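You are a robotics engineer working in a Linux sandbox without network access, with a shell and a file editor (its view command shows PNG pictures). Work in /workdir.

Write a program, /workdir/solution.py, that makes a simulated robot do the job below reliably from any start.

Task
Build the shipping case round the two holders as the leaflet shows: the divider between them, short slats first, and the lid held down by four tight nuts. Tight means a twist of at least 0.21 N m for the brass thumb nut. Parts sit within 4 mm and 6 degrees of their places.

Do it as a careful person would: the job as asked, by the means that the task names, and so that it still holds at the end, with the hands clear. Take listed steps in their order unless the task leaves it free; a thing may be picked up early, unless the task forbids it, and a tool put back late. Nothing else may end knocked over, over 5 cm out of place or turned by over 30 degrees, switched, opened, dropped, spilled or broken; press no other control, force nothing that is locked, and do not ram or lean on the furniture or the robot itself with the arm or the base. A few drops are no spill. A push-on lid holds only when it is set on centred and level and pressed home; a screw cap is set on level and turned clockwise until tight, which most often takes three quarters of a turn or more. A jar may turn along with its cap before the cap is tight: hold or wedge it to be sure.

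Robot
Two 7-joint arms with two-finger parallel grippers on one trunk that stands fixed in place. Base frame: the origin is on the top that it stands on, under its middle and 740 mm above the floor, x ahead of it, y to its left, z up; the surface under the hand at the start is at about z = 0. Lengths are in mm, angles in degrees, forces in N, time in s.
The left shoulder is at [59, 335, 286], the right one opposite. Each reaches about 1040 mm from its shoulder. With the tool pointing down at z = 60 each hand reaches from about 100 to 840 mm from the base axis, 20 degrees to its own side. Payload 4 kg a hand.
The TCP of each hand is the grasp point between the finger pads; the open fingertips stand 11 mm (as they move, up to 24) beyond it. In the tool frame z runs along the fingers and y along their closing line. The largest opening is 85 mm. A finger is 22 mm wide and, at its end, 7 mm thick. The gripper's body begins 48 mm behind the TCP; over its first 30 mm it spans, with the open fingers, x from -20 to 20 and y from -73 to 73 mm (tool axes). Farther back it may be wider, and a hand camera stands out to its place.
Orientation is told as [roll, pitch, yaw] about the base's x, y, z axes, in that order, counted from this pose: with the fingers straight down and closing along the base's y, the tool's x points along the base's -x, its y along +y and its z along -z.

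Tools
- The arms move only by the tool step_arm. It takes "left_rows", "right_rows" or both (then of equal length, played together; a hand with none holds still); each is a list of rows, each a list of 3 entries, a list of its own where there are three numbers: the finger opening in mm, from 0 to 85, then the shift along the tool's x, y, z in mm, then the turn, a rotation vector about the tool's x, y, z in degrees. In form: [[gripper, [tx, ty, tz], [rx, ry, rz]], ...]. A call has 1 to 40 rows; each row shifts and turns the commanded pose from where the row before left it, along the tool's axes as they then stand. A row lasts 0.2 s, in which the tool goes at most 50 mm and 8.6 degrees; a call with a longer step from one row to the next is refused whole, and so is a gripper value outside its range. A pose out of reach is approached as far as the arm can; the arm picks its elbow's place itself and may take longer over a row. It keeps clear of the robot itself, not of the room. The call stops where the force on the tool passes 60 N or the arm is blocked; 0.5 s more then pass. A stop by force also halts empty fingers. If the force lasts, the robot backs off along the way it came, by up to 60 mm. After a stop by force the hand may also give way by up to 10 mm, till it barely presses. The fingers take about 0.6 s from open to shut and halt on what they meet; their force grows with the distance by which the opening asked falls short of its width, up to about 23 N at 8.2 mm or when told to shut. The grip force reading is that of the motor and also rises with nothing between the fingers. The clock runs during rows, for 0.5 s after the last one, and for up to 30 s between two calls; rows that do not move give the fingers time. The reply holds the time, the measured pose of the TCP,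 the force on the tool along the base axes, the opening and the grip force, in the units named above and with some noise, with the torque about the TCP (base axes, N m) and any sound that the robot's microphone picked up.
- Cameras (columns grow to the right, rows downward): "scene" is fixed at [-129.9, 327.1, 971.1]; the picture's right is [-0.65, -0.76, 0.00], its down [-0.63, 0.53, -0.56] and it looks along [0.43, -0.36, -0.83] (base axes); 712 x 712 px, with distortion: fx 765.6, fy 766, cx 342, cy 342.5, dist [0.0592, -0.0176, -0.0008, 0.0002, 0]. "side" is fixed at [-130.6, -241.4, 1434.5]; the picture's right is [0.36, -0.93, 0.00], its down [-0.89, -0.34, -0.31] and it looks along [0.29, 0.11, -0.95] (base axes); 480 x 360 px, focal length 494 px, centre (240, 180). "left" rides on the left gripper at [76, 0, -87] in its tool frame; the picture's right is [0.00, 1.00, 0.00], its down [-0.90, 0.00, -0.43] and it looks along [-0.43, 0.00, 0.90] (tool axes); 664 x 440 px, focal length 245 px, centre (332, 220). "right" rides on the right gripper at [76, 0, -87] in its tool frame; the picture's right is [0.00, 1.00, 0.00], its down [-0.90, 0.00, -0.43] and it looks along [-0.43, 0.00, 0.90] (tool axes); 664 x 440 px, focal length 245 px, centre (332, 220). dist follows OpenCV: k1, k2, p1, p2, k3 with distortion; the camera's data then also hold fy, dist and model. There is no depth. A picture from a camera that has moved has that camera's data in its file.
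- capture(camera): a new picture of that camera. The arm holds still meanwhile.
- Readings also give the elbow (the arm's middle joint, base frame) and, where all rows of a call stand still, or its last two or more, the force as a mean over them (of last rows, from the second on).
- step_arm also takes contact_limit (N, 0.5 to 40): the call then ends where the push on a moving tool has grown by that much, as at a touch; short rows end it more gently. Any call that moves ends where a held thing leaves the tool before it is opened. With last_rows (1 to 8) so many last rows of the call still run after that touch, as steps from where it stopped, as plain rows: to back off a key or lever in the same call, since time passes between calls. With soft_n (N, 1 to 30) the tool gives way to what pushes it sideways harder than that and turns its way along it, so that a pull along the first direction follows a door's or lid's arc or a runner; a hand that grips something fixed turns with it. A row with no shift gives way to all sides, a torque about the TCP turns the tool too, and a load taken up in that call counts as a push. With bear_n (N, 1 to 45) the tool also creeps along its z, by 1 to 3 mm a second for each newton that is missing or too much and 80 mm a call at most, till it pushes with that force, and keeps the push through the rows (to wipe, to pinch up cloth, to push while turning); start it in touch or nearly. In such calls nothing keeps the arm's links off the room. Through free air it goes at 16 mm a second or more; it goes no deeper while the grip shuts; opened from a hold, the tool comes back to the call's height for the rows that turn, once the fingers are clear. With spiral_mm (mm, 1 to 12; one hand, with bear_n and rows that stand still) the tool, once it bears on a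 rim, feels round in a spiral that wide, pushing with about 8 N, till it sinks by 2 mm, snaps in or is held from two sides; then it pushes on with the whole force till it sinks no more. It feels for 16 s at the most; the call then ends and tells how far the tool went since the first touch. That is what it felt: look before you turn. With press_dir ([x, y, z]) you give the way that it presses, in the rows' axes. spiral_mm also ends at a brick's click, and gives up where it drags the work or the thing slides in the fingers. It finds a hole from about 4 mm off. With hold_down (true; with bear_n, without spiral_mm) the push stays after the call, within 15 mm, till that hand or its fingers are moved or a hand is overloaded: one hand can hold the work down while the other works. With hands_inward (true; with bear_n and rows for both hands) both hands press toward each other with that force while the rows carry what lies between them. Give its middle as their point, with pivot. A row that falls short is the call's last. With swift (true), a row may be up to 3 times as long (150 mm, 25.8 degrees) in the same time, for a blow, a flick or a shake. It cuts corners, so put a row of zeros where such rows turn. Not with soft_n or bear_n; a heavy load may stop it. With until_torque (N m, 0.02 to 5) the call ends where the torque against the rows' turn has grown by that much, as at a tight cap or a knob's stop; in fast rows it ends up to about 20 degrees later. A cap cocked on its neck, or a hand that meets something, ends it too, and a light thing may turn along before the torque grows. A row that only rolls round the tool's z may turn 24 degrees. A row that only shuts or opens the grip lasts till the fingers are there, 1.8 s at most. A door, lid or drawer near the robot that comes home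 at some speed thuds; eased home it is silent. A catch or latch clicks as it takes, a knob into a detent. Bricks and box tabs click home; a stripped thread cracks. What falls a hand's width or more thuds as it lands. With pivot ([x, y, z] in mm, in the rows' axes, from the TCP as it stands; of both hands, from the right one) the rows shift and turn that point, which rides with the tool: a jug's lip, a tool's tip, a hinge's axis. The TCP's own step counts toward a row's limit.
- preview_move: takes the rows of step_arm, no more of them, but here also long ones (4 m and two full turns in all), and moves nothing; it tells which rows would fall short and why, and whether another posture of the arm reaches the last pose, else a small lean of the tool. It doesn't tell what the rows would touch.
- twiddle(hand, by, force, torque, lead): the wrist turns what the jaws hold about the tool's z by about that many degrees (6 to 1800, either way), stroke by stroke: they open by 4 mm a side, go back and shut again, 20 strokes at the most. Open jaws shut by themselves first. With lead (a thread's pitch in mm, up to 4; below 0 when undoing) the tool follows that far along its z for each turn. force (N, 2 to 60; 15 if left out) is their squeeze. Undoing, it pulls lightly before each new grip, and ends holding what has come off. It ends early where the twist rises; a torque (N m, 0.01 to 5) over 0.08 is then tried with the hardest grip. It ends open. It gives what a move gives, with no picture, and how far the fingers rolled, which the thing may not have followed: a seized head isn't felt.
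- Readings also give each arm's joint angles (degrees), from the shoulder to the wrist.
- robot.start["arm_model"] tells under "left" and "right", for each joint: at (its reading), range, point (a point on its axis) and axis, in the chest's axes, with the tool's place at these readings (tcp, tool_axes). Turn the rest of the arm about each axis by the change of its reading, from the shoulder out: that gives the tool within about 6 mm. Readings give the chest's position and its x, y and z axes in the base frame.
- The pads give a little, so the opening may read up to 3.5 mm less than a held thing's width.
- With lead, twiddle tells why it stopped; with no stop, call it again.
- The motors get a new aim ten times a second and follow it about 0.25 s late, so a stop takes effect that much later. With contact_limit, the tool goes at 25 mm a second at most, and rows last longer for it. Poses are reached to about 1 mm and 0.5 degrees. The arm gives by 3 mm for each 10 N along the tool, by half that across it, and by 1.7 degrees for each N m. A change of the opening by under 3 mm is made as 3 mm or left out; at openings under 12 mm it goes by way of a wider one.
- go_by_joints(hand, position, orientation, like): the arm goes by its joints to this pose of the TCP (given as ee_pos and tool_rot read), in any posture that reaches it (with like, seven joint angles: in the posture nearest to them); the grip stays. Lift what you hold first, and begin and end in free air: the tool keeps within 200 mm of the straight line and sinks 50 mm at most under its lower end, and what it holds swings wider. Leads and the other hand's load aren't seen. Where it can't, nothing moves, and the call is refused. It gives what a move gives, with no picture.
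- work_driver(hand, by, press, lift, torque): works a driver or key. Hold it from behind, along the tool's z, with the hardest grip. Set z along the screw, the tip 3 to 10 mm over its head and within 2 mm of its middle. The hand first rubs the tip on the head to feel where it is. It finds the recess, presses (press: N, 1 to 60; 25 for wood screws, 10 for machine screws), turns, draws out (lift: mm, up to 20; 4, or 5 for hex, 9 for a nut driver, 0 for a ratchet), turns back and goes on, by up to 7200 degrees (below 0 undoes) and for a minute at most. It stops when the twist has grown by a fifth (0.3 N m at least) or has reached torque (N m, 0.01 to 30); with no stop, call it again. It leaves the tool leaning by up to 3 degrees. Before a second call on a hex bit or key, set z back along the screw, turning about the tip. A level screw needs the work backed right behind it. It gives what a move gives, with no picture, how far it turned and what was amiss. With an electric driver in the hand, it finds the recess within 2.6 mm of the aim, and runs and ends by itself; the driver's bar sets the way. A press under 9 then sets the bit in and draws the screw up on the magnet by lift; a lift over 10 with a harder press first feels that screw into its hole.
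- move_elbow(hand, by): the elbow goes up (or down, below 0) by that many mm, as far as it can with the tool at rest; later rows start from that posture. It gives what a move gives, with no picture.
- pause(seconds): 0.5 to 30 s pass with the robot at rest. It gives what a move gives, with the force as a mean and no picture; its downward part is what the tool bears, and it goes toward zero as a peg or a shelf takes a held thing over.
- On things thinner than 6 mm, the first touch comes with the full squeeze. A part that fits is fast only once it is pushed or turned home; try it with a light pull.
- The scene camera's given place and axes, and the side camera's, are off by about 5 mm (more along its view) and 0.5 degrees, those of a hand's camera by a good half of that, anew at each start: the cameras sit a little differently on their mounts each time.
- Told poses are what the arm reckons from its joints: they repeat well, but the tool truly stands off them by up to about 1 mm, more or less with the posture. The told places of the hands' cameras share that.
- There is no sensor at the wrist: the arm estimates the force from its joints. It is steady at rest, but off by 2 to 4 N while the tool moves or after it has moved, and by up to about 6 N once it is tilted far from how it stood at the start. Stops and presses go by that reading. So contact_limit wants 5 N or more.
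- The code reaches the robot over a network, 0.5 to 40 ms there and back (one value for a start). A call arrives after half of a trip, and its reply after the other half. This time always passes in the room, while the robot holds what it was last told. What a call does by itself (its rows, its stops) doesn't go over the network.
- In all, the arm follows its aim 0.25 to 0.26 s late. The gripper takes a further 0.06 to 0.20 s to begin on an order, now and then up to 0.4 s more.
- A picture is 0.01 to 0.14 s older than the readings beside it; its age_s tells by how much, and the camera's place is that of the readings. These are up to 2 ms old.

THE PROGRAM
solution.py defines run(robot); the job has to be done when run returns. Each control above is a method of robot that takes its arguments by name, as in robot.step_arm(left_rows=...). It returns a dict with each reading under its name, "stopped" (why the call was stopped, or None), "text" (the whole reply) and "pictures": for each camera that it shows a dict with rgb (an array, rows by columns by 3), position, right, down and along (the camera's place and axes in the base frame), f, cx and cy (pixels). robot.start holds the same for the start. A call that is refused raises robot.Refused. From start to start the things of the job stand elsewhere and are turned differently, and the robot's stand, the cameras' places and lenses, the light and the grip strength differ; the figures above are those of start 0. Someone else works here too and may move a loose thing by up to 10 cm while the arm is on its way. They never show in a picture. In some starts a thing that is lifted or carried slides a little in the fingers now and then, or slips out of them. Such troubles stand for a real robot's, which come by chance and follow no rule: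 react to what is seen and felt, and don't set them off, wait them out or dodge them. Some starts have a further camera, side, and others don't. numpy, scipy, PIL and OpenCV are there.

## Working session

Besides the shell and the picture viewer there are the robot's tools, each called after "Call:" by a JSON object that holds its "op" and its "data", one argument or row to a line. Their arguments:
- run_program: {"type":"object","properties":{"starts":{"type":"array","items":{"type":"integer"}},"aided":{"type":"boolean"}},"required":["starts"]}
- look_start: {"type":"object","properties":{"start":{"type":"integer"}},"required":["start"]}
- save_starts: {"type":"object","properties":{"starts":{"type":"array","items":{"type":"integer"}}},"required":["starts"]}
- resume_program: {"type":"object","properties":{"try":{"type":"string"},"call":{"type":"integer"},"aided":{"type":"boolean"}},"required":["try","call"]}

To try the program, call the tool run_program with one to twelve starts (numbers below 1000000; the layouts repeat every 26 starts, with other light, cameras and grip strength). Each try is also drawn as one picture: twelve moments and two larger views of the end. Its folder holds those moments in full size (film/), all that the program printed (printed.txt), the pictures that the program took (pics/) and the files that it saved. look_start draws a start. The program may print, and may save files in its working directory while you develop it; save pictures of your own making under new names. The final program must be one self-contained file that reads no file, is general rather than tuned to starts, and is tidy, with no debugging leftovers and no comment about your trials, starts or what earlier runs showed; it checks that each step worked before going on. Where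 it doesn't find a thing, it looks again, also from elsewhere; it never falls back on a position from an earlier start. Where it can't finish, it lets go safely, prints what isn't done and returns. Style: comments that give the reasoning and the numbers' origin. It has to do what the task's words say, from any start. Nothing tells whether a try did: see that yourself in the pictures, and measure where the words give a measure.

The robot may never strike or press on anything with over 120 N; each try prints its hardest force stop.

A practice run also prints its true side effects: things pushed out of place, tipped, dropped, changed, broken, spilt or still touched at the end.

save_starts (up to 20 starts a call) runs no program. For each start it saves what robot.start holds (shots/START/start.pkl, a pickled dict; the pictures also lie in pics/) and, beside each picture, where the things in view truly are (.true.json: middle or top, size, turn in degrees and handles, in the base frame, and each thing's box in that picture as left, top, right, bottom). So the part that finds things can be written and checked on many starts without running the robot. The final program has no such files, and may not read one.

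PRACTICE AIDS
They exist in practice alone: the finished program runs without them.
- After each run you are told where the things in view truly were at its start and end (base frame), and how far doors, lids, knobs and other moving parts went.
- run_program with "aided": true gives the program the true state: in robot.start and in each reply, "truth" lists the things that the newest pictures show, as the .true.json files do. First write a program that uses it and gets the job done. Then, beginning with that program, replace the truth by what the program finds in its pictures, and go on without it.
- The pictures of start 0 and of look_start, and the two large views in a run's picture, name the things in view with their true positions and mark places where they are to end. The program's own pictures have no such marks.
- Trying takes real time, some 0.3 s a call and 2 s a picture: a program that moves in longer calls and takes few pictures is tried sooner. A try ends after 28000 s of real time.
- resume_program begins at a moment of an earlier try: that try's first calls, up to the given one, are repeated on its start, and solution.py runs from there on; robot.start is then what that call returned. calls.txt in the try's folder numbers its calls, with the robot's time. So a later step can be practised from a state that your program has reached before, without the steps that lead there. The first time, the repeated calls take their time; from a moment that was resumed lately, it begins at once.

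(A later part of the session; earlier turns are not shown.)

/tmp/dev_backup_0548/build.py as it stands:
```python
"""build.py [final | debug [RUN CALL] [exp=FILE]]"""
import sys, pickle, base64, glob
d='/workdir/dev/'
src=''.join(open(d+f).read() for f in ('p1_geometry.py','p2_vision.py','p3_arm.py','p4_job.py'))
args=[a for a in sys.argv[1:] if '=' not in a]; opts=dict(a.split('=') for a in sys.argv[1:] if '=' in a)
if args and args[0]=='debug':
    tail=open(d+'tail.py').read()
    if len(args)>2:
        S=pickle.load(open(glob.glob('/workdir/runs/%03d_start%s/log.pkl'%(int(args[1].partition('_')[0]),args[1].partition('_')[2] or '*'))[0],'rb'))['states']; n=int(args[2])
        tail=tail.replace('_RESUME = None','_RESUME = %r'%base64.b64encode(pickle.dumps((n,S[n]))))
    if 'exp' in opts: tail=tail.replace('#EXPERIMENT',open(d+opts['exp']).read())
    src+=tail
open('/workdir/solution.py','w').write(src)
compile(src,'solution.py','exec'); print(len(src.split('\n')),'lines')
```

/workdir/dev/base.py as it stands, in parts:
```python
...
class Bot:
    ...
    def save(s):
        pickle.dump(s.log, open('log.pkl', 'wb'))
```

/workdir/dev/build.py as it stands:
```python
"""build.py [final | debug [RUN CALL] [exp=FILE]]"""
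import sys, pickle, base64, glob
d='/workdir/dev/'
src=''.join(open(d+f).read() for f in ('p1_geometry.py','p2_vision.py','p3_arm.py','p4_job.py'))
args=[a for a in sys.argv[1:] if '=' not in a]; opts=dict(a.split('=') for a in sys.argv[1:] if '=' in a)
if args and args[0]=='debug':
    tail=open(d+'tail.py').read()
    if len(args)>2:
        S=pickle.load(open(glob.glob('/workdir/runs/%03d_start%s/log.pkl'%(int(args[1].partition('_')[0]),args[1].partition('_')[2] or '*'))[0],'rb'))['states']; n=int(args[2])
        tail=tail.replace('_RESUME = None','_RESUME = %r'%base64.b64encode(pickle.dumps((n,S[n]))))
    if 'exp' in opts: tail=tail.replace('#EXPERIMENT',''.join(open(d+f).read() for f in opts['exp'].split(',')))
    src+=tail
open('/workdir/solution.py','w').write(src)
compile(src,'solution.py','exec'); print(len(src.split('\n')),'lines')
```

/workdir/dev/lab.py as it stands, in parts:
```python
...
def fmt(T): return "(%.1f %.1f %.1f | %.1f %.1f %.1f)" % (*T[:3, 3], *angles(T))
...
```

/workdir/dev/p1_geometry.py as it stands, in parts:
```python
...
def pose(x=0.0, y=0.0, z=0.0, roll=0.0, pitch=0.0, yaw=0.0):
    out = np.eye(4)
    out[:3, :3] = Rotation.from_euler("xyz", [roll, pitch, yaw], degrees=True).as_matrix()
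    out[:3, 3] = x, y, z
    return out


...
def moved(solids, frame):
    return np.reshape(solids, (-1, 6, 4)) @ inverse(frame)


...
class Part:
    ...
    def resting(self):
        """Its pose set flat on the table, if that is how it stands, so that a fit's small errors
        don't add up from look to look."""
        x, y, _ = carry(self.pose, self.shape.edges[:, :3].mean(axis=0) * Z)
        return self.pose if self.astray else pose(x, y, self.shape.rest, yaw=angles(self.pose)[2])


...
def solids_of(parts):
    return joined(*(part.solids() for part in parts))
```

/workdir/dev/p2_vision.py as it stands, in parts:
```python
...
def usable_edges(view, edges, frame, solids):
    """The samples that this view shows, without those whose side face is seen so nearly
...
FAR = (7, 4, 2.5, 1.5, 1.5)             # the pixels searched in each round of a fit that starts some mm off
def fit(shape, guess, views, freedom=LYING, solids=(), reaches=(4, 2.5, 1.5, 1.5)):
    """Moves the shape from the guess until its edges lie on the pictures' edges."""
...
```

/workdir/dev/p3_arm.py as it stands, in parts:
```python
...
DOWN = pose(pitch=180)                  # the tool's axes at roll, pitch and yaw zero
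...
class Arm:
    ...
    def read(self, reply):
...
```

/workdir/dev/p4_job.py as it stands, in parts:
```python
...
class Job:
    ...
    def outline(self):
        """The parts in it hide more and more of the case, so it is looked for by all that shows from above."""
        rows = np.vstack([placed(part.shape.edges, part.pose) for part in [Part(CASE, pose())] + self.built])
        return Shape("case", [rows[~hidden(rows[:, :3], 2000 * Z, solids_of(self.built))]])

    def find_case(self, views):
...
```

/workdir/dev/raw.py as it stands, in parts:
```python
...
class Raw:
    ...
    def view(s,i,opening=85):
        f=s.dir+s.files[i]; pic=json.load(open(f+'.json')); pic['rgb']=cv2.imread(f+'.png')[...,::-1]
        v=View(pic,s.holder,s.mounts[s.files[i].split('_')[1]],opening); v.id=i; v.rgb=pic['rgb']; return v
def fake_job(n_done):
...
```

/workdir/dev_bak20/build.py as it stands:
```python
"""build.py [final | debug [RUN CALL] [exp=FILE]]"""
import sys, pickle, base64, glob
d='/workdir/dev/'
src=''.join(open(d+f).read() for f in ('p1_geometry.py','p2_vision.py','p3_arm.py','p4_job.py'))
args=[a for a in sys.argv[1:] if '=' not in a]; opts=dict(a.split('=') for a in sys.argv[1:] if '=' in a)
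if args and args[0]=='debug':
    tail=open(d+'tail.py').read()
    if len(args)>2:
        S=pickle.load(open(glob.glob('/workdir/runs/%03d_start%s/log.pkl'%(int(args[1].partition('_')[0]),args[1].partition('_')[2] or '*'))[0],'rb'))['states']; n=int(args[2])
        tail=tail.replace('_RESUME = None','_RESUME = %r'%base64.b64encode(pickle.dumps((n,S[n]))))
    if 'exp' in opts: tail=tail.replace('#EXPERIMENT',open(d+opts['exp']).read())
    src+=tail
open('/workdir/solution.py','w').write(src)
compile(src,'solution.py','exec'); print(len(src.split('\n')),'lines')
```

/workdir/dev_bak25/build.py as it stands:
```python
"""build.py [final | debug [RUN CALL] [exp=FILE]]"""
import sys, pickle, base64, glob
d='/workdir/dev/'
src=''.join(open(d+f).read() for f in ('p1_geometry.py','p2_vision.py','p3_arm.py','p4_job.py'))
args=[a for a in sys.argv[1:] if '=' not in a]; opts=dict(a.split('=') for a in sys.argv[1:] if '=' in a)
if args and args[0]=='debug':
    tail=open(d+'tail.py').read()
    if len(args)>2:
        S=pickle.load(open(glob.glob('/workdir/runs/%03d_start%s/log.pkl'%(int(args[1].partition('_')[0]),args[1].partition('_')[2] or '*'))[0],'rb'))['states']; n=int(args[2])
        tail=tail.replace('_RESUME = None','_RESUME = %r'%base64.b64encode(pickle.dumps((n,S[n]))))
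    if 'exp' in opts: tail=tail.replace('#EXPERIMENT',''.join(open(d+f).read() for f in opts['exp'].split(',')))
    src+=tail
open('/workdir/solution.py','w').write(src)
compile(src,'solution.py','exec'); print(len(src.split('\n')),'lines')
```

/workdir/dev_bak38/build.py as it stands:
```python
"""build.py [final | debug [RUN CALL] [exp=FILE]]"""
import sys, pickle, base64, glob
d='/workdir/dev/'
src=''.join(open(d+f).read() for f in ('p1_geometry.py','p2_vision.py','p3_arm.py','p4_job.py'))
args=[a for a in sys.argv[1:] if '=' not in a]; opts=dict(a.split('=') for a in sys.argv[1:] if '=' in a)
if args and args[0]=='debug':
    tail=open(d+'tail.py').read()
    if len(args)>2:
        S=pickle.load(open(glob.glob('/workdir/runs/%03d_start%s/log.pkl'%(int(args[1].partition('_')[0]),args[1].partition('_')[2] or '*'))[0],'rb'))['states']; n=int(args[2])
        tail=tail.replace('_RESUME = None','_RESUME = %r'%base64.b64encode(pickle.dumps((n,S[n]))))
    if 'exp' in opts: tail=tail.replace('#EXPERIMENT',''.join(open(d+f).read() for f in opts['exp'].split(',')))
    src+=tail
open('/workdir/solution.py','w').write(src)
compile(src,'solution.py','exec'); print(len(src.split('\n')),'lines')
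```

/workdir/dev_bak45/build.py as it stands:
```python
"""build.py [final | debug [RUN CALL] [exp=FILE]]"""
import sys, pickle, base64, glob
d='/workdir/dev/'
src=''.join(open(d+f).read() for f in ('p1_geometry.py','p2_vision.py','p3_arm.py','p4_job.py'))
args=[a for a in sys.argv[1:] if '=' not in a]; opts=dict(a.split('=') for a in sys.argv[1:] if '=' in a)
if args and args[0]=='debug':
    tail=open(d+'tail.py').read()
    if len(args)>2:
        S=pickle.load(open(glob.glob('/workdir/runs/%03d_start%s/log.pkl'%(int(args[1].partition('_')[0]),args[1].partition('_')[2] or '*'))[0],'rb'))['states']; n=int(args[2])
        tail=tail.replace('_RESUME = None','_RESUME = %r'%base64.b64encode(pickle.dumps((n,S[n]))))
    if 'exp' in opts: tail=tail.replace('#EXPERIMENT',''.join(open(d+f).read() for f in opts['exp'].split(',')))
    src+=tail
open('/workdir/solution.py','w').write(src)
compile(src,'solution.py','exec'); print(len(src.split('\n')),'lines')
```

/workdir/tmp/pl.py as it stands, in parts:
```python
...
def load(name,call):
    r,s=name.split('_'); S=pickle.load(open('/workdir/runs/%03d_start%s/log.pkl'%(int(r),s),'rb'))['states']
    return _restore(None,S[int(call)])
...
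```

View /workdir/tmp/a.jpg

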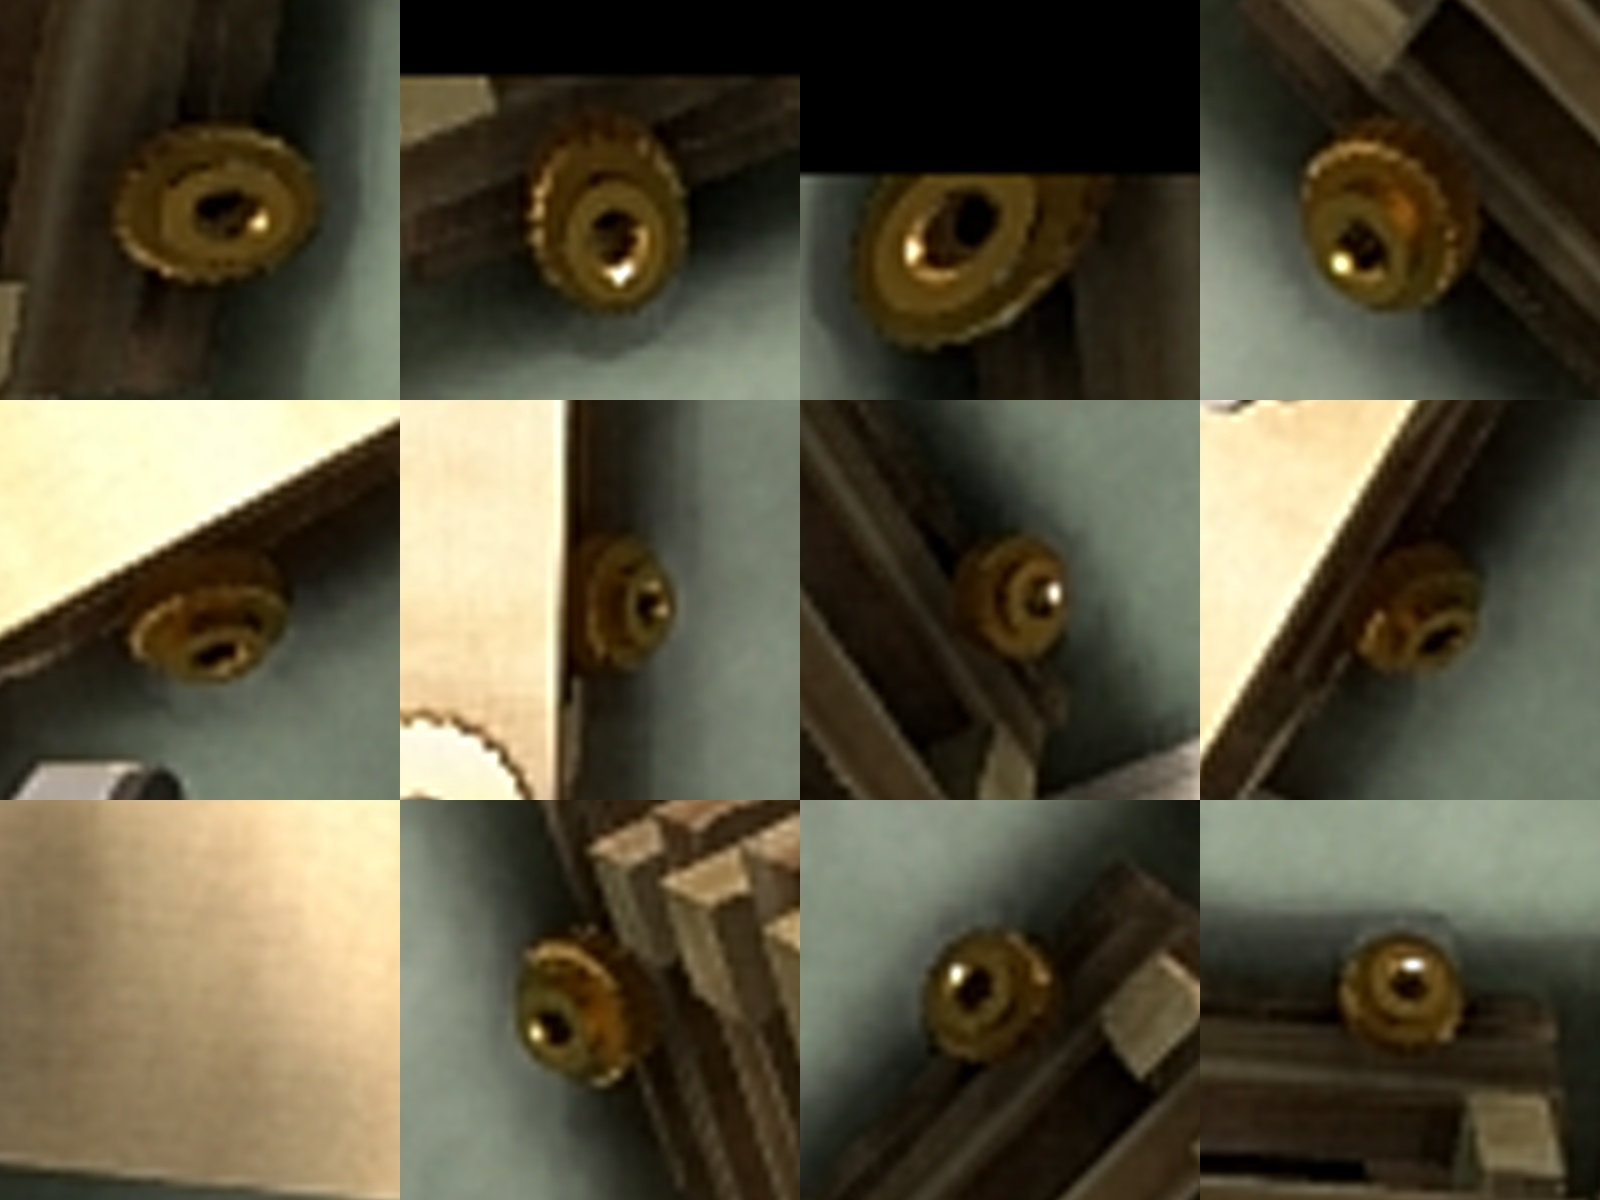

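```bash
cd /workdir && cat > tmp/a138.py <<'E'
exec(open('/workdir/dev/raw.py').read())
R=Raw('046_start138'); print(R.mounts)
job=fake_job(0)
vs=[R.view(i) for i in R.ids[:12]]
job.find_case(vs); print(fmt(job.case.pose),job.case.support)
case=job.case
job=fake_job(16); job.case=case
whole=job.outline()
for i in R.ids:
    if i<560: continue
    v=R.view(i,35)
    best=None
    for dx,dy,yaw in [(0,0,0)]+list(itertools.product((-10,0,10),(-10,0,10),(-8,-4,0,4,8))):
        g=job.case.resting()@pose(dx,dy,yaw=yaw)
        p=fit(whole,g,[v],solids=moved(solids_of(job.built),g),reaches=(10,*FAR))
        if best is None or p.support>best.support: best=p
        if best.support>0.75: break
    n=len(usable_edges(v,whole.edges,best.pose,()))
    print(i,R.files[i][-5:],fmt(v.tool@DOWN),'case',fmt(best.pose),'%.2f'%best.support,n)
    if best.support>0.6 and n>60: job.case=best
E
python3 tmp/a138.py
```

```text
{'left': array([-0.07,  2.32,  1.63, -0.33,  0.04,  0.29]), 'right': array([-4.  , -0.62,  2.53,  0.06,  0.01, -0.31])}
(405.3 -9.0 -0.2 | 0.1 0.0 0.1) 0.7277187244480785
563 _left (406.5 -5.3 211.7 | -0.5 19.7 90.2) case (406.3 -9.3 -0.7 | -0.0 -0.0 0.3) 0.65 149
568 _left (406.7 -4.8 241.8 | -0.2 19.7 89.9) case (406.1 -9.1 -0.5 | -0.0 0.1 0.2) 0.72 151
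572 right (401.4 -470.1 269.7 | 0.5 25.2 -9.8) case (406.3 -9.1 0.0 | 0.0 0.0 0.2) 0.00 0
575 right (501.7 -401.4 319.4 | -0.0 14.8 -70.0) case (406.3 -9.1 0.0 | 0.0 0.0 0.2) 0.00 0
578 right (418.8 -431.0 289.4 | -0.2 0.2 -149.9) case (406.3 -9.1 0.0 | 0.0 0.0 0.2) 0.00 0
581 right (409.7 -252.4 259.3 | 0.1 10.0 -130.4) case (406.4 -9.6 -0.4 | -0.0 -0.1 0.2) 0.80 91
584 right (331.7 -171.9 269.1 | -0.0 20.1 -59.7) case (405.9 -8.8 0.3 | 0.2 -0.1 0.4) 0.69 111
587 right (481.5 -129.4 329.0 | 0.1 20.0 -0.2) case (406.3 -8.9 -0.9 | 0.1 -0.2 0.2) 0.80 286
592 _left (399.6 468.7 271.9 | -0.1 25.2 9.7) case (405.7 -9.4 0.0 | 0.0 0.0 0.2) 0.00 0
595 _left (500.0 398.8 320.2 | -0.2 14.7 70.0) case (405.7 -9.4 0.0 | 0.0 0.0 0.2) 0.00 0
598 _left (422.0 430.7 290.5 | -0.1 -0.2 149.9) case (405.7 -9.4 0.0 | 0.0 0.0 0.2) 0.00 0
601 _left (411.6 249.4 261.9 | 0.1 10.2 130.1) case (404.5 -9.8 -0.2 | -0.1 -0.0 -0.4) 0.62 77
604 _left (329.9 169.3 270.5 | -0.0 20.0 60.3) case (405.9 -9.4 0.3 | -0.1 -0.1 0.1) 0.73 109
607 _left (478.4 129.2 330.4 | 0.2 20.1 -0.1) case (406.4 -9.3 -1.0 | -0.1 -0.1 0.3) 0.77 259
611 right (392.1 -338.7 227.7 | -0.3 0.0 140.1) case (405.7 -9.4 0.1 | 0.0 -0.1 0.1) 0.76 63
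615 right (391.4 -339.9 68.5 | -0.3 0.1 140.1) case (405.2 -9.5 0.0 | 0.0 0.0 0.1) 0.00 0
618 right (391.7 -339.5 26.7 | 0.1 0.3 140.1) case (405.2 -9.5 0.0 | 0.0 0.0 0.1) 0.00 0
622 right (391.5 -236.9 243.4 | 0.3 -0.0 139.7) case (406.3 -10.4 0.8 | 0.0 -0.2 0.0) 0.79 116
625 right (316.6 -10.7 257.1 | -0.7 0.4 140.5) case (406.6 -9.8 -0.1 | -0.1 -0.2 0.2) 0.78 209
628 right (466.3 -12.0 311.7 | -0.3 0.7 140.1) case (406.3 -10.3 -0.5 | -0.2 -0.2 0.2) 0.73 237
631 right (465.6 -110.7 243.0 | -0.3 0.7 140.1) case (406.2 -10.7 -0.4 | -0.0 -0.0 0.3) 0.58 57
637 right (465.6 -111.6 215.5 | -0.4 0.7 140.0) case (400.1 -9.6 0.1 | 0.0 -0.1 12.7) 0.58 15
641 right (466.4 -111.0 243.0 | 0.0 0.7 140.0) case (398.2 0.0 -0.0 | 0.0 -0.0 -1.7) 0.53 59
645 right (467.2 -114.3 249.2 | -0.2 0.1 -134.1) case (406.1 1.0 -0.7 | 0.2 -0.2 -0.1) 0.60 86
648 right (468.9 -110.7 249.1 | 0.2 -0.2 46.0) case (406.1 -9.2 -0.2 | 0.1 -0.1 0.3) 0.64 208
751 right (469.3 -111.8 249.9 | -0.2 -0.2 4.0) case (405.6 -10.2 0.1 | -0.0 -0.1 0.2) 0.56 142
754 right (466.2 -112.8 250.3 | 0.1 0.1 -176.0) case (406.3 -9.3 -0.6 | 0.1 0.1 0.2) 0.66 253
757 right (371.8 -419.4 239.5 | -0.1 0.1 160.0) case (406.5 -9.5 -0.2 | 0.1 -0.0 0.3) 0.85 42
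760 right (372.0 -420.5 68.9 | -0.1 0.1 160.0) case (406.6 -9.8 0.0 | 0.0 0.0 0.2) 0.00 0
763 right (371.8 -420.6 26.8 | -0.1 0.1 160.0) case (406.6 -9.8 0.0 | 0.0 0.0 0.2) 0.00 0
769 right (371.9 -238.6 243.6 | -0.0 -0.2 159.9) case (407.1 -8.8 -0.3 | 0.3 -0.1 -0.0) 0.64 131
772 right (342.4 37.9 257.6 | -0.1 -0.2 159.9) case (406.9 -10.2 -0.5 | -0.2 -0.2 -0.2) 0.56 203
775 right (441.9 38.0 258.1 | -0.1 0.3 160.1) case (406.2 -10.3 -1.0 | -0.1 -0.1 -0.0) 0.57 235
778 right (343.0 -112.5 242.9 | 0.3 -0.5 160.2) case (406.7 -8.9 -0.6 | 0.3 0.1 0.1) 0.62 145
785 right (342.5 -112.7 216.6 | -0.2 -0.1 160.2) case (406.8 -8.7 -0.6 | 0.4 0.1 0.1) 0.52 120
789 right (342.4 -112.8 246.6 | -0.2 -0.2 160.2) case (406.6 -9.8 0.1 | 0.7 0.1 -0.2) 0.50 170
792 right (343.3 -113.8 248.2 | 0.1 0.1 -124.5) case (406.5 1.9 -0.4 | 0.0 0.1 0.1) 0.46 139
795 right (344.6 -110.0 249.0 | -0.1 -0.2 55.4) case (395.7 -11.6 -0.4 | 0.1 0.1 -0.9) 0.53 107
877 right (393.8 -460.3 268.9 | 0.3 24.9 -9.9) case (406.9 -9.8 0.0 | 0.0 0.0 0.1) 0.00 0
880 right (492.2 -393.4 318.7 | 0.0 14.9 -70.1) case (406.9 -9.8 0.0 | 0.0 0.0 0.1) 0.00 0
883 right (410.2 -423.1 290.2 | -0.1 -0.2 -149.9) case (406.9 -9.8 0.0 | 0.0 0.0 0.1) 0.00 0
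886 right (400.9 -244.1 260.3 | -0.2 10.0 -130.5) case (418.7 -6.6 0.3 | -0.0 0.0 -11.7) 0.40 129
889 right (321.9 -163.5 268.8 | 0.4 19.8 -59.9) case (408.0 -9.8 -0.6 | 0.1 0.1 3.2) 0.46 136
892 right (472.7 -121.3 329.8 | 0.4 20.4 0.3) case (396.0 1.2 -1.4 | -0.2 0.1 -9.2) 0.33 286
895 right (310.8 -87.8 246.9 | 0.4 0.1 -117.1) case (392.7 1.4 0.4 | -0.1 -0.0 -7.9) 0.31 144
898 right (311.7 -84.2 247.6 | -0.2 -0.2 62.5) case (394.2 -5.0 0.3 | -0.1 -0.1 9.8) 0.43 110
913 right (311.9 -84.4 247.9 | 0.0 0.0 -0.4) case (393.7 1.6 2.5 | 0.3 0.2 -8.7) 0.35 195
917 right (307.8 -85.6 248.0 | -0.0 0.2 179.7) case (396.8 1.0 1.8 | 0.2 0.2 -9.6) 0.38 106
921 _left (545.3 299.9 228.9 | -0.3 -0.0 -160.4) case (415.3 -7.3 -0.0 | -0.0 -0.0 -9.0) 0.53 18
924 _left (545.8 298.9 68.9 | -0.2 0.1 -159.9) case (406.9 -9.8 0.0 | 0.0 0.0 0.1) 0.00 0
927 _left (545.4 299.5 27.4 | 0.4 0.3 -159.9) case (406.9 -9.8 0.0 | 0.0 0.0 0.1) 0.00 0
931 _left (396.7 229.4 244.3 | 0.3 -0.0 -159.9) case (391.7 2.0 -0.3 | 0.1 -0.0 -12.1) 0.58 81
934 _left (374.5 43.0 259.4 | 0.3 1.0 -151.6) case (396.3 -0.0 -0.9 | 0.0 0.1 -9.3) 0.37 215
937 _left (424.1 -7.8 259.8 | 0.5 0.7 -151.6) case (395.8 -0.6 -1.0 | 0.1 -0.0 -9.1) 0.36 236
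940 _left (474.0 92.2 244.4 | -0.1 0.6 -151.6) case (392.3 2.9 0.0 | -0.0 -0.0 -11.7) 0.54 47
945 _left (473.7 91.9 216.7 | -0.0 0.6 -152.0) case (395.8 -19.5 0.1 | 0.0 -0.0 -0.3) 0.51 54
949 _left (473.7 92.2 246.6 | -0.0 0.6 -152.0) case (390.7 -18.3 0.1 | 0.0 -0.0 -11.4) 0.51 41
952 _left (474.5 89.5 249.2 | 0.3 -0.2 102.9) case (398.0 -1.9 5.6 | 0.2 0.6 -11.7) 0.57 124
955 _left (472.4 91.5 248.7 | -0.2 -0.1 -77.4) case (392.8 3.8 -1.0 | 0.1 -0.1 -11.9) 0.54 170
1047 _left (474.7 91.9 248.3 | -0.4 0.0 -175.4) case (397.2 0.6 -1.5 | 0.3 0.1 -9.6) 0.43 195
1050 _left (472.7 91.0 249.3 | 0.5 -0.3 4.5) case (398.3 -15.3 0.1 | 0.0 0.0 -2.5) 0.33 95
1054 _left (545.7 402.8 239.6 | 0.2 0.2 39.7) case (406.9 -9.8 0.0 | 0.0 0.0 0.1) 0.00 0
1057 _left (544.3 404.2 69.1 | 0.0 -0.1 40.2) case (406.9 -9.8 0.0 | 0.0 0.0 0.1) 0.00 0
1060 _left (545.0 403.8 28.4 | 0.0 -0.1 40.2) case (406.9 -9.8 0.0 | 0.0 0.0 0.1) 0.00 0
1065 _left (390.0 231.3 245.2 | -0.2 0.2 40.1) case (398.6 2.0 0.2 | 0.0 -0.0 -0.6) 0.39 76
1068 _left (400.0 -35.0 257.7 | -0.1 -0.2 47.9) case (418.6 0.7 -0.3 | 0.3 -0.0 -9.7) 0.31 180
1071 _left (400.9 -34.7 314.6 | -0.1 -0.2 47.9) case (416.7 2.0 -0.2 | 0.0 -0.0 6.2) 0.30 222
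1074 _left (353.1 117.0 243.7 | -0.1 -0.3 47.9) case (409.3 3.6 0.2 | -0.0 -0.0 10.6) 0.49 73
1079 _left (354.0 117.0 215.8 | -0.1 -0.3 47.4) case (401.1 -7.0 0.1 | 0.0 0.0 9.9) 0.56 68
1083 _left (353.7 117.2 247.4 | -0.1 -0.2 47.4) case (406.2 3.9 -0.1 | 0.0 0.0 9.2) 0.45 76
1086 _left (354.9 117.3 248.4 | -0.0 0.1 97.0) case (416.6 2.7 -1.1 | -0.2 0.1 3.9) 0.36 142
1089 _left (353.6 120.1 248.6 | -0.2 -0.2 -83.0) case (404.9 -16.6 0.3 | 0.0 0.1 5.0) 0.47 85
1204 _left (355.0 120.0 248.0 | 0.1 0.0 -139.5) case (414.8 -1.0 -1.1 | -0.2 0.0 3.4) 0.31 177
1207 _left (354.3 118.0 248.0 | -0.2 -0.0 40.9) case (396.1 -6.1 0.6 | 0.0 -0.1 0.5) 0.44 81
1211 right (430.9 -110.9 249.5 | -0.3 0.1 -131.4) case (399.3 -0.7 1.4 | -0.1 0.2 -8.2) 0.29 114
1214 right (432.9 -108.1 249.6 | 0.1 0.1 48.5) case (416.1 -18.2 -0.8 | -0.0 -0.1 0.2) 0.29 175
1229 right (432.4 -108.2 249.7 | 0.0 0.2 -14.2) case (409.3 2.0 -0.5 | -0.0 0.1 -0.8) 0.34 163
1233 right (428.5 -108.5 249.7 | -0.2 -0.1 165.6) case (396.6 1.9 0.9 | 0.3 0.2 -8.5) 0.32 266
1236 right (309.3 -85.5 248.6 | 0.2 0.0 -117.2) case (405.6 -18.3 1.2 | -0.2 -0.1 0.9) 0.28 141
1239 right (309.6 -81.4 248.8 | -0.1 -0.1 63.0) case (389.5 -1.8 -0.1 | 0.0 0.0 7.2) 0.42 110
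1248 right (310.6 -78.6 249.5 | -0.1 0.0 41.8) case (398.6 -4.6 -0.1 | 0.0 0.0 -11.2) 0.47 78
1251 right (308.0 -81.9 249.0 | -0.1 0.1 -138.2) case (416.6 -0.5 -0.4 | 0.1 0.0 -4.6) 0.23 137
1255 _left (475.2 90.2 251.0 | -0.1 0.2 102.7) case (418.5 -0.4 -1.5 | -0.1 -0.1 -8.3) 0.35 146
1258 _left (473.8 92.1 250.7 | -0.1 -0.0 -77.2) case (420.3 1.8 0.9 | 0.2 -0.0 -7.5) 0.36 149
1276 _left (478.2 93.1 250.0 | -0.1 0.1 -160.9) case (413.2 1.4 -1.6 | 0.3 0.1 -8.5) 0.37 104
1279 _left (475.2 91.4 250.3 | 0.1 0.1 19.1) case (407.1 -19.2 -0.0 | -0.0 -0.0 0.2) 0.35 93
```

```bash
cd /workdir && python3 - <<'E'
import os
d='runs/046_start138/'
ids=sorted(int(f.split('_')[0]) for f in os.listdir(d+'pics') if f.endswith('.png') and not f.startswith('000'))
L=[l.split() for l in open(d+'calls.txt')]
print(L[:3])
L=[l for l in L if l[0].isdigit()]
caps=[int(l[0]) for l in L if l[-1]=='capture']
m=dict(zip(ids,caps)); print(len(ids),len(caps),m[648],m[751],m[795],m[877])
for a,b in ((648,751),(795,877)):
  t0=None; out=[]
  for l in L:
    n=int(l[0])
    if m[a]-1<=n<=m[b]:
        t=float(l[1]); 
        if t0: out.append('%d:%.1f%s'%(n,t-t0,'' if l[-1]=='step_arm' else l[-1][0]))
        t0=t
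  print(' '.join(out))
E
```

```text
[['1', '2.2', 's', 'step_arm'], ['2', '5.5', 's', 'step_arm'], ['3', '6.5', 's', 'pause']]
229 229 598 698 741 820
598:0.0c 599:2.4 600:1.1 601:4.9 602:1.4 603:4.9 604:0.7 605:1.0 606:7.6 607:0.9 608:4.6 609:0.7 610:1.1 611:0.7 612:0.7 613:0.7 614:0.8 615:0.7 616:0.7 617:0.7 618:5.4 619:0.9 620:5.0 621:0.7 622:1.1 623:0.7 624:0.8 625:0.7 626:0.7 627:0.7 628:0.7 629:0.7 630:5.8 631:0.9 632:5.2 633:0.7 634:0.9 635:0.7 636:0.7 637:0.7 638:0.7 639:0.7 640:0.8 641:0.7 642:4.3 643:1.3 644:4.8 645:0.8 646:0.9 647:0.7 648:0.7 649:0.7 650:0.7 651:0.7 652:0.8 653:0.7 654:0.7 655:0.7 656:0.7 657:0.7 658:0.8 659:0.7 660:3.7 661:0.9 662:5.1 663:0.7 664:1.1 665:0.7 666:0.8 667:0.7 668:0.7 669:0.7 670:0.7 671:0.7 672:4.9 673:0.9 674:3.5 675:0.7 676:0.9 677:0.8 678:0.9 679:0.8 680:0.7 681:0.8 682:0.7 683:0.7 684:4.1 685:0.9 686:4.8 687:0.7 688:0.9 689:0.7 690:0.8 691:0.7 692:0.7 693:0.7 694:0.7 695:0.9 696:0.7 697:1.1p 698:0.0c
741:0.0c 742:2.4 743:0.9 744:5.0 745:0.9 746:4.8 747:0.7 748:0.9 749:7.1 750:1.4 751:4.8 752:0.7 753:0.9 754:6.8 755:1.0 756:4.8 757:0.7 758:0.9 759:4.7 760:1.8 761:4.7 762:0.7 763:1.1 764:4.7 765:1.8 766:4.7 767:0.8 768:1.3 769:6.0 770:0.9 771:4.8 772:0.7 773:0.9 774:0.7 775:0.7 776:0.8 777:0.8 778:0.7 779:0.7 780:0.7 781:0.7 782:0.7 783:0.7 784:0.8 785:0.7 786:3.8 787:0.9 788:4.3 789:0.7 790:1.0 791:0.7 792:0.7 793:0.7 794:0.9 795:0.7 796:0.7 797:0.8 798:0.7 799:0.7 800:0.7 801:0.7 802:0.7 803:0.7 804:4.4 805:1.2 806:4.8 807:0.7 808:1.1 809:0.7 810:0.7 811:0.7 812:0.8 813:0.8 814:0.7 815:0.7 816:0.9 817:0.7 818:4.1 819:1.0p 820:0.1c
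```

```bash
cd /workdir && cmp solution.py dev_bak45/solution_run46.py && cat > solution.py <<'E'
def run(robot):
    s = robot.start
    print({k: v for k, v in s.items() if k.startswith("right") or k in ("stopped", "time")})
    robot.capture(camera="right")
    robot.capture(camera="scene")
E
```

```text
(no output)
```

Call:
{"op": "resume_program", "data": {
  "try": "046_start138",
  "call": 804
}}

```text
start 138: the program ran to its end; ended at 1068 s after 2 calls; force stops 0; side effects: none; picture: runs/047_start138/film.png
truly, at the start (base frame, mm): case floor middle [405.0, -10.0, 99.0], turned -90.0 degrees; short slat middle [190.0, -185.0, 14.0], turned 3.0 degrees; short slat middle [225.0, -235.0, 14.0], turned 4.0 degrees; long slat middle [273.0, 165.0, 14.0], turned 12.0 degrees; long slat middle [310.0, 226.0, 14.0], turned 0.0 degrees; short slat middle [230.0, -301.0, 14.0], turned 5.0 degrees; short slat middle [262.0, -345.0, 14.0], turned 0.0 degrees; long slat middle [298.0, 274.0, 14.0], turned -4.0 degrees; long slat middle [282.0, 320.0, 14.0], turned 1.0 degrees; short slat middle [180.0, -391.0, 14.0], turned -7.0 degrees; short slat middle [280.0, -484.0, 14.0], turned 10.0 degrees; long slat middle [276.0, 380.0, 14.0], turned 1.0 degrees; long slat middle [293.0, 468.0, 14.0], turned -5.0 degrees; waxed holder middle [416.0, -251.0, 79.0], turned -86.0 degrees; waxed holder middle [550.0, -376.0, 79.0], turned -116.0 degrees; card divider middle [468.0, 263.0, 76.0], turned -94.0 degrees
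truly, at the end (base frame, mm): case floor middle [413.0, 12.0, 99.0], turned -94.0 degrees; short slat middle [420.0, 115.0, 79.0], turned 176.0 degrees; short slat middle [419.0, 116.0, 26.0], turned 177.0 degrees; long slat middle [475.0, 9.0, 52.0], turned 87.0 degrees; long slat middle [351.0, 17.0, 52.0], turned 86.0 degrees; short slat middle [405.0, -90.0, 79.0], turned -4.0 degrees; short slat middle [406.0, -92.0, 25.0], turned -3.0 degrees; long slat middle [475.0, 8.0, 106.0], turned 86.0 degrees; long slat middle [350.0, 17.0, 106.0], turned 87.0 degrees; short slat middle [418.0, 115.0, 133.0], turned 177.0 degrees; short slat middle [405.0, -90.0, 133.0], turned -4.0 degrees; long slat middle [474.0, 9.0, 160.0], turned 87.0 degrees; long slat middle [352.0, 16.0, 160.0], turned 86.0 degrees; waxed holder middle [416.0, 60.0, 91.0], turned -93.0 degrees; waxed holder middle [411.0, -35.0, 91.0], turned -93.0 degrees; card divider middle [412.0, 11.0, 82.0], turned 177.0 degrees
{'stopped': 'stopped in row 11 (right hand): the held thing left the tool; the commanded pose is now the measured one', 'time': 1067.8, 'right_ee_pos': [344.0, -112.3, 208.4], 'right_tool_rot': [-0.5, 0.1, 84.5], 'right_ft_force': [-0.1, -0.1, 0.6], 'right_moment': [0.01, -0.06, 0.05], 'right_grip_width': 0.0, 'right_gripper_force': 15.5, 'right_joint angles': [95.7, 41.2, 94.6, 112.7, -42.5, 75.5, -82.6], 'right_elbow': [43.9, -47.9, 598.0], "right joints allow a turn about the tool's z of": [120.0, -300.0]}
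```

```bash
cd /workdir && ls runs/047_start138/pics | sort -n | tail -6; python3 - <<'E'
from PIL import Image
import glob
fs=sorted(glob.glob('runs/047_start138/pics/*.png'),key=lambda f:int(f.split('/')[-1].split('_')[0]))[-2:]
im=Image.new('RGB',(664+712,712))
x=0
for f in fs:
    a=Image.open(f); im.paste(a,(x,0)); x+=a.size[0]
im.save('tmp/a.png')
E
```

```text
862_right.json
862_right.png
863_scene.json
863_scene.png
```

View /workdir/tmp/a.png

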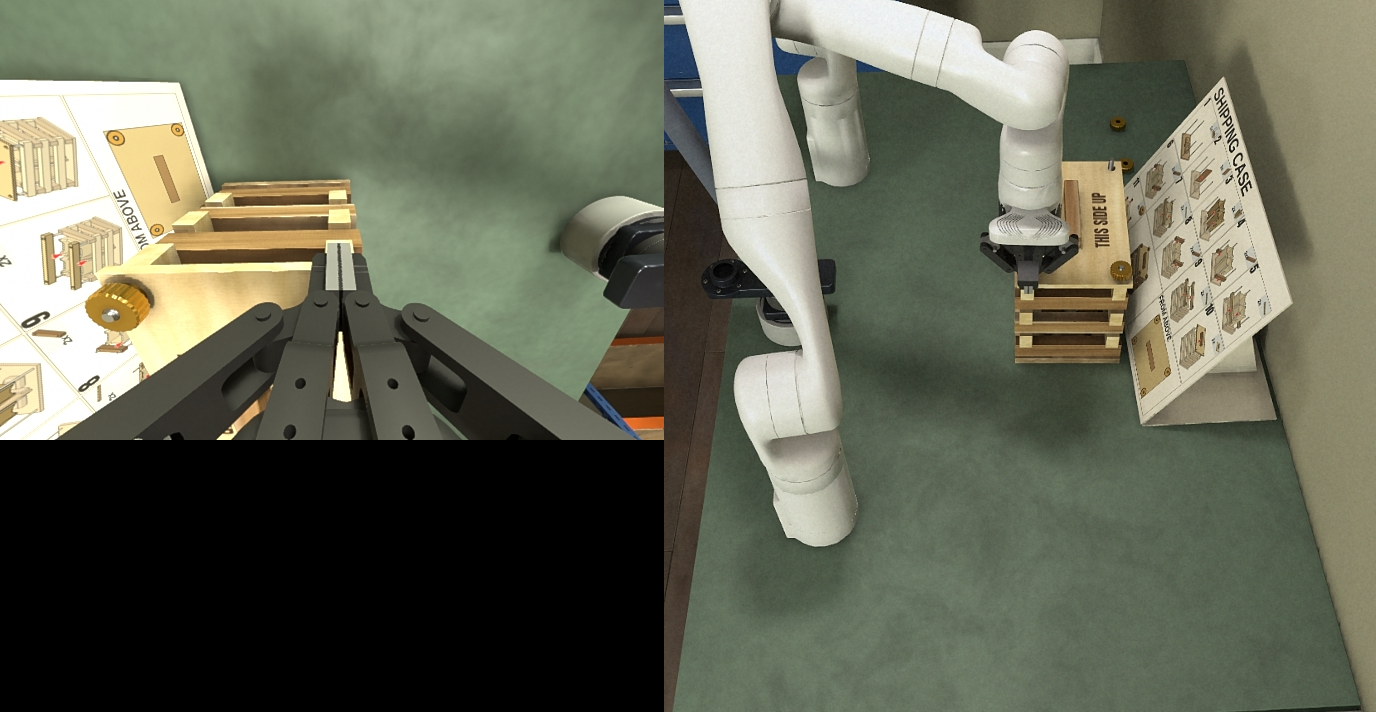

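Call:
{"op": "resume_program", "data": {
  "try": "046_start138",
  "call": 803
}}

```text
start 138: the program ran to its end; ended at 1063 s after 2 calls; force stops 0; side effects: cr nut2 is still touched; picture: runs/048_start138/film.png
truly, at the start (base frame, mm): case floor middle [405.0, -10.0, 99.0], turned -90.0 degrees; short slat middle [190.0, -185.0, 14.0], turned 3.0 degrees; short slat middle [225.0, -235.0, 14.0], turned 4.0 degrees; long slat middle [273.0, 165.0, 14.0], turned 12.0 degrees; long slat middle [310.0, 226.0, 14.0], turned 0.0 degrees; short slat middle [230.0, -301.0, 14.0], turned 5.0 degrees; short slat middle [262.0, -345.0, 14.0], turned 0.0 degrees; long slat middle [298.0, 274.0, 14.0], turned -4.0 degrees; long slat middle [282.0, 320.0, 14.0], turned 1.0 degrees; short slat middle [180.0, -391.0, 14.0], turned -7.0 degrees; short slat middle [280.0, -484.0, 14.0], turned 10.0 degrees; long slat middle [276.0, 380.0, 14.0], turned 1.0 degrees; long slat middle [293.0, 468.0, 14.0], turned -5.0 degrees; waxed holder middle [416.0, -251.0, 79.0], turned -86.0 degrees; waxed holder middle [550.0, -376.0, 79.0], turned -116.0 degrees; card divider middle [468.0, 263.0, 76.0], turned -94.0 degrees
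truly, at the end (base frame, mm): case floor middle [405.0, -10.0, 99.0], turned -90.0 degrees; short slat middle [406.0, 93.0, 79.0], turned 180.0 degrees; short slat middle [405.0, 94.0, 25.0], turned 180.0 degrees; long slat middle [467.0, -10.0, 52.0], turned 90.0 degrees; long slat middle [343.0, -9.0, 52.0], turned 90.0 degrees; short slat middle [403.0, -113.0, 79.0], turned 0.0 degrees; short slat middle [405.0, -114.0, 25.0], turned 0.0 degrees; long slat middle [467.0, -11.0, 106.0], turned 90.0 degrees; long slat middle [342.0, -9.0, 106.0], turned 90.0 degrees; short slat middle [404.0, 93.0, 133.0], turned -180.0 degrees; short slat middle [403.0, -113.0, 133.0], turned 0.0 degrees; long slat middle [466.0, -10.0, 160.0], turned 90.0 degrees; long slat middle [343.0, -9.0, 160.0], turned 90.0 degrees; waxed holder middle [405.0, 38.0, 91.0], turned -90.0 degrees; waxed holder middle [406.0, -57.0, 91.0], turned -90.0 degrees; card divider middle [404.0, -10.0, 82.0], turned 180.0 degrees
{'stopped': None, 'time': 1063.4, 'right_ee_pos': [342.6, -112.6, 209.1], 'right_tool_rot': [-0.2, 0.0, -35.3], 'right_ft_force': [-2.3, 0.2, 0.9], 'right_moment': [-0.03, 0.06, 0.17], 'right_grip_width': 25.9, 'right_gripper_force': 21.0, 'right_joint angles': [-13.9, 33.5, -76.4, 109.2, 35.7, 66.8, 68.8], 'right_elbow': [277.9, -394.9, 640.0], "right joints allow a turn about the tool's z of": [280.0, -140.0]}
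```

```bash
cd /workdir && python3 dev/build.py && ls runs | tr '\n' ' ' && python3 - <<'E'
import pickle
s=pickle.load(open('/workdir/shots/0/start.pkl','rb'))
for h in ('left','right'): print(s['arm_model'][h]['range'], s['arm_model'][h]['at'])
print(s.keys())
E
f=$(ls runs/041_start12[0-3]/log.txt | head -1); echo $f; awk '/== call.*tighten/{n++} n==2' $f | grep -v fit | cut -c1-220 | head -70
```

```text
1873 lines
003_start0 004_start0 005_start0 006_start0 007_start0 008_start0 009_start0 010_start0 011_start0 012_start0 013_start0 014_start0 015_start0 016_start0 017_start1 017_start2 017_start3 017_start4 017_start5 017_start6 018_start1 018_start8 019_start3 019_start6 019_start8 019_start9 020_start10 020_start11 020_start12 020_start13 020_start14 020_start15 020_start16 020_start7 021_start0 021_start1 021_start2 021_start4 022_start2 022_start28 022_start33 022_start7 023_start0 023_start1 023_start3 023_start4 023_start5 023_start6 023_start8 023_start9 024_start0 024_start1 024_start4 024_start5 025_start10 025_start17 025_start18 025_start19 025_start2 025_start20 025_start21 025_start22 025_start23 025_start24 025_start28 025_start7 026_start7 027_start7 028_start22 028_start25 028_start7 028_start9 029_start27 029_start31 029_start37 029_start39 029_start41 029_start42 029_start43 029_start44 030_start31 031_start31 032_start31 032_start37 032_start39 032_start42 033_start31 033_start57 034_start39 035_start39 036_start100 036_start101 036_start102 036_start103 036_start104 036_start105 036_start106 036_start107 036_start108 036_start109 036_start110 036_start111 037_start112 037_start113 037_start114 037_start115 037_start116 037_start117 037_start118 037_start119 037_start120 037_start121 037_start122 037_start123 038_start124 038_start125 038_start126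 038_start127 038_start128 038_start129 038_start130 038_start131 038_start132 038_start133 038_start134 038_start135 039_start0 039_start1 039_start2 039_start3 039_start4 039_start5 039_start6 039_start7 040_start10 040_start11 040_start12 040_start13 040_start14 040_start15 040_start8 040_start9 041_start126 042_start31 043_start30 043_start31 044_start13 045_start13 046_start136 046_start137 046_start138 046_start139 046_start140 046_start141 046_start142 046_start143 046_start144 046_start145 046_start146 046_start147 047_start138 048_start138 [[-175.0, 175.0], [-126.0, 126.0], [-175.0, 175.0], [2.0, 145.0], [-175.0, 175.0], [-117.0, 117.0], [-175.0, 175.0]] [-11.92, 20.45, -49.01, 92.25, 15.88, 74.59, 140.4]
[[-175.0, 175.0], [-126.0, 126.0], [-175.0, 175.0], [2.0, 145.0], [-175.0, 175.0], [-117.0, 117.0], [-175.0, 175.0]] [-39.72, 38.49, -82.83, 90.91, 38.36, 84.78, 134.78]
dict_keys(['stopped', 'text', 'time', 'left_ee_pos', 'left_tool_rot', 'left_ft_force', 'left_moment', 'left_grip_width', 'left_gripper_force', 'left_joint angles', 'left_elbow', 'right_ee_pos', 'right_tool_rot', 'right_ft_force', 'right_moment', 'right_grip_width', 'right_gripper_force', 'right_joint angles', 'right_elbow', 'chest position', 'chest axes', 'pictures', 'arm_model'])
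ls: cannot access 'runs/041_start12[0-3]/log.txt': No such file or directory
```

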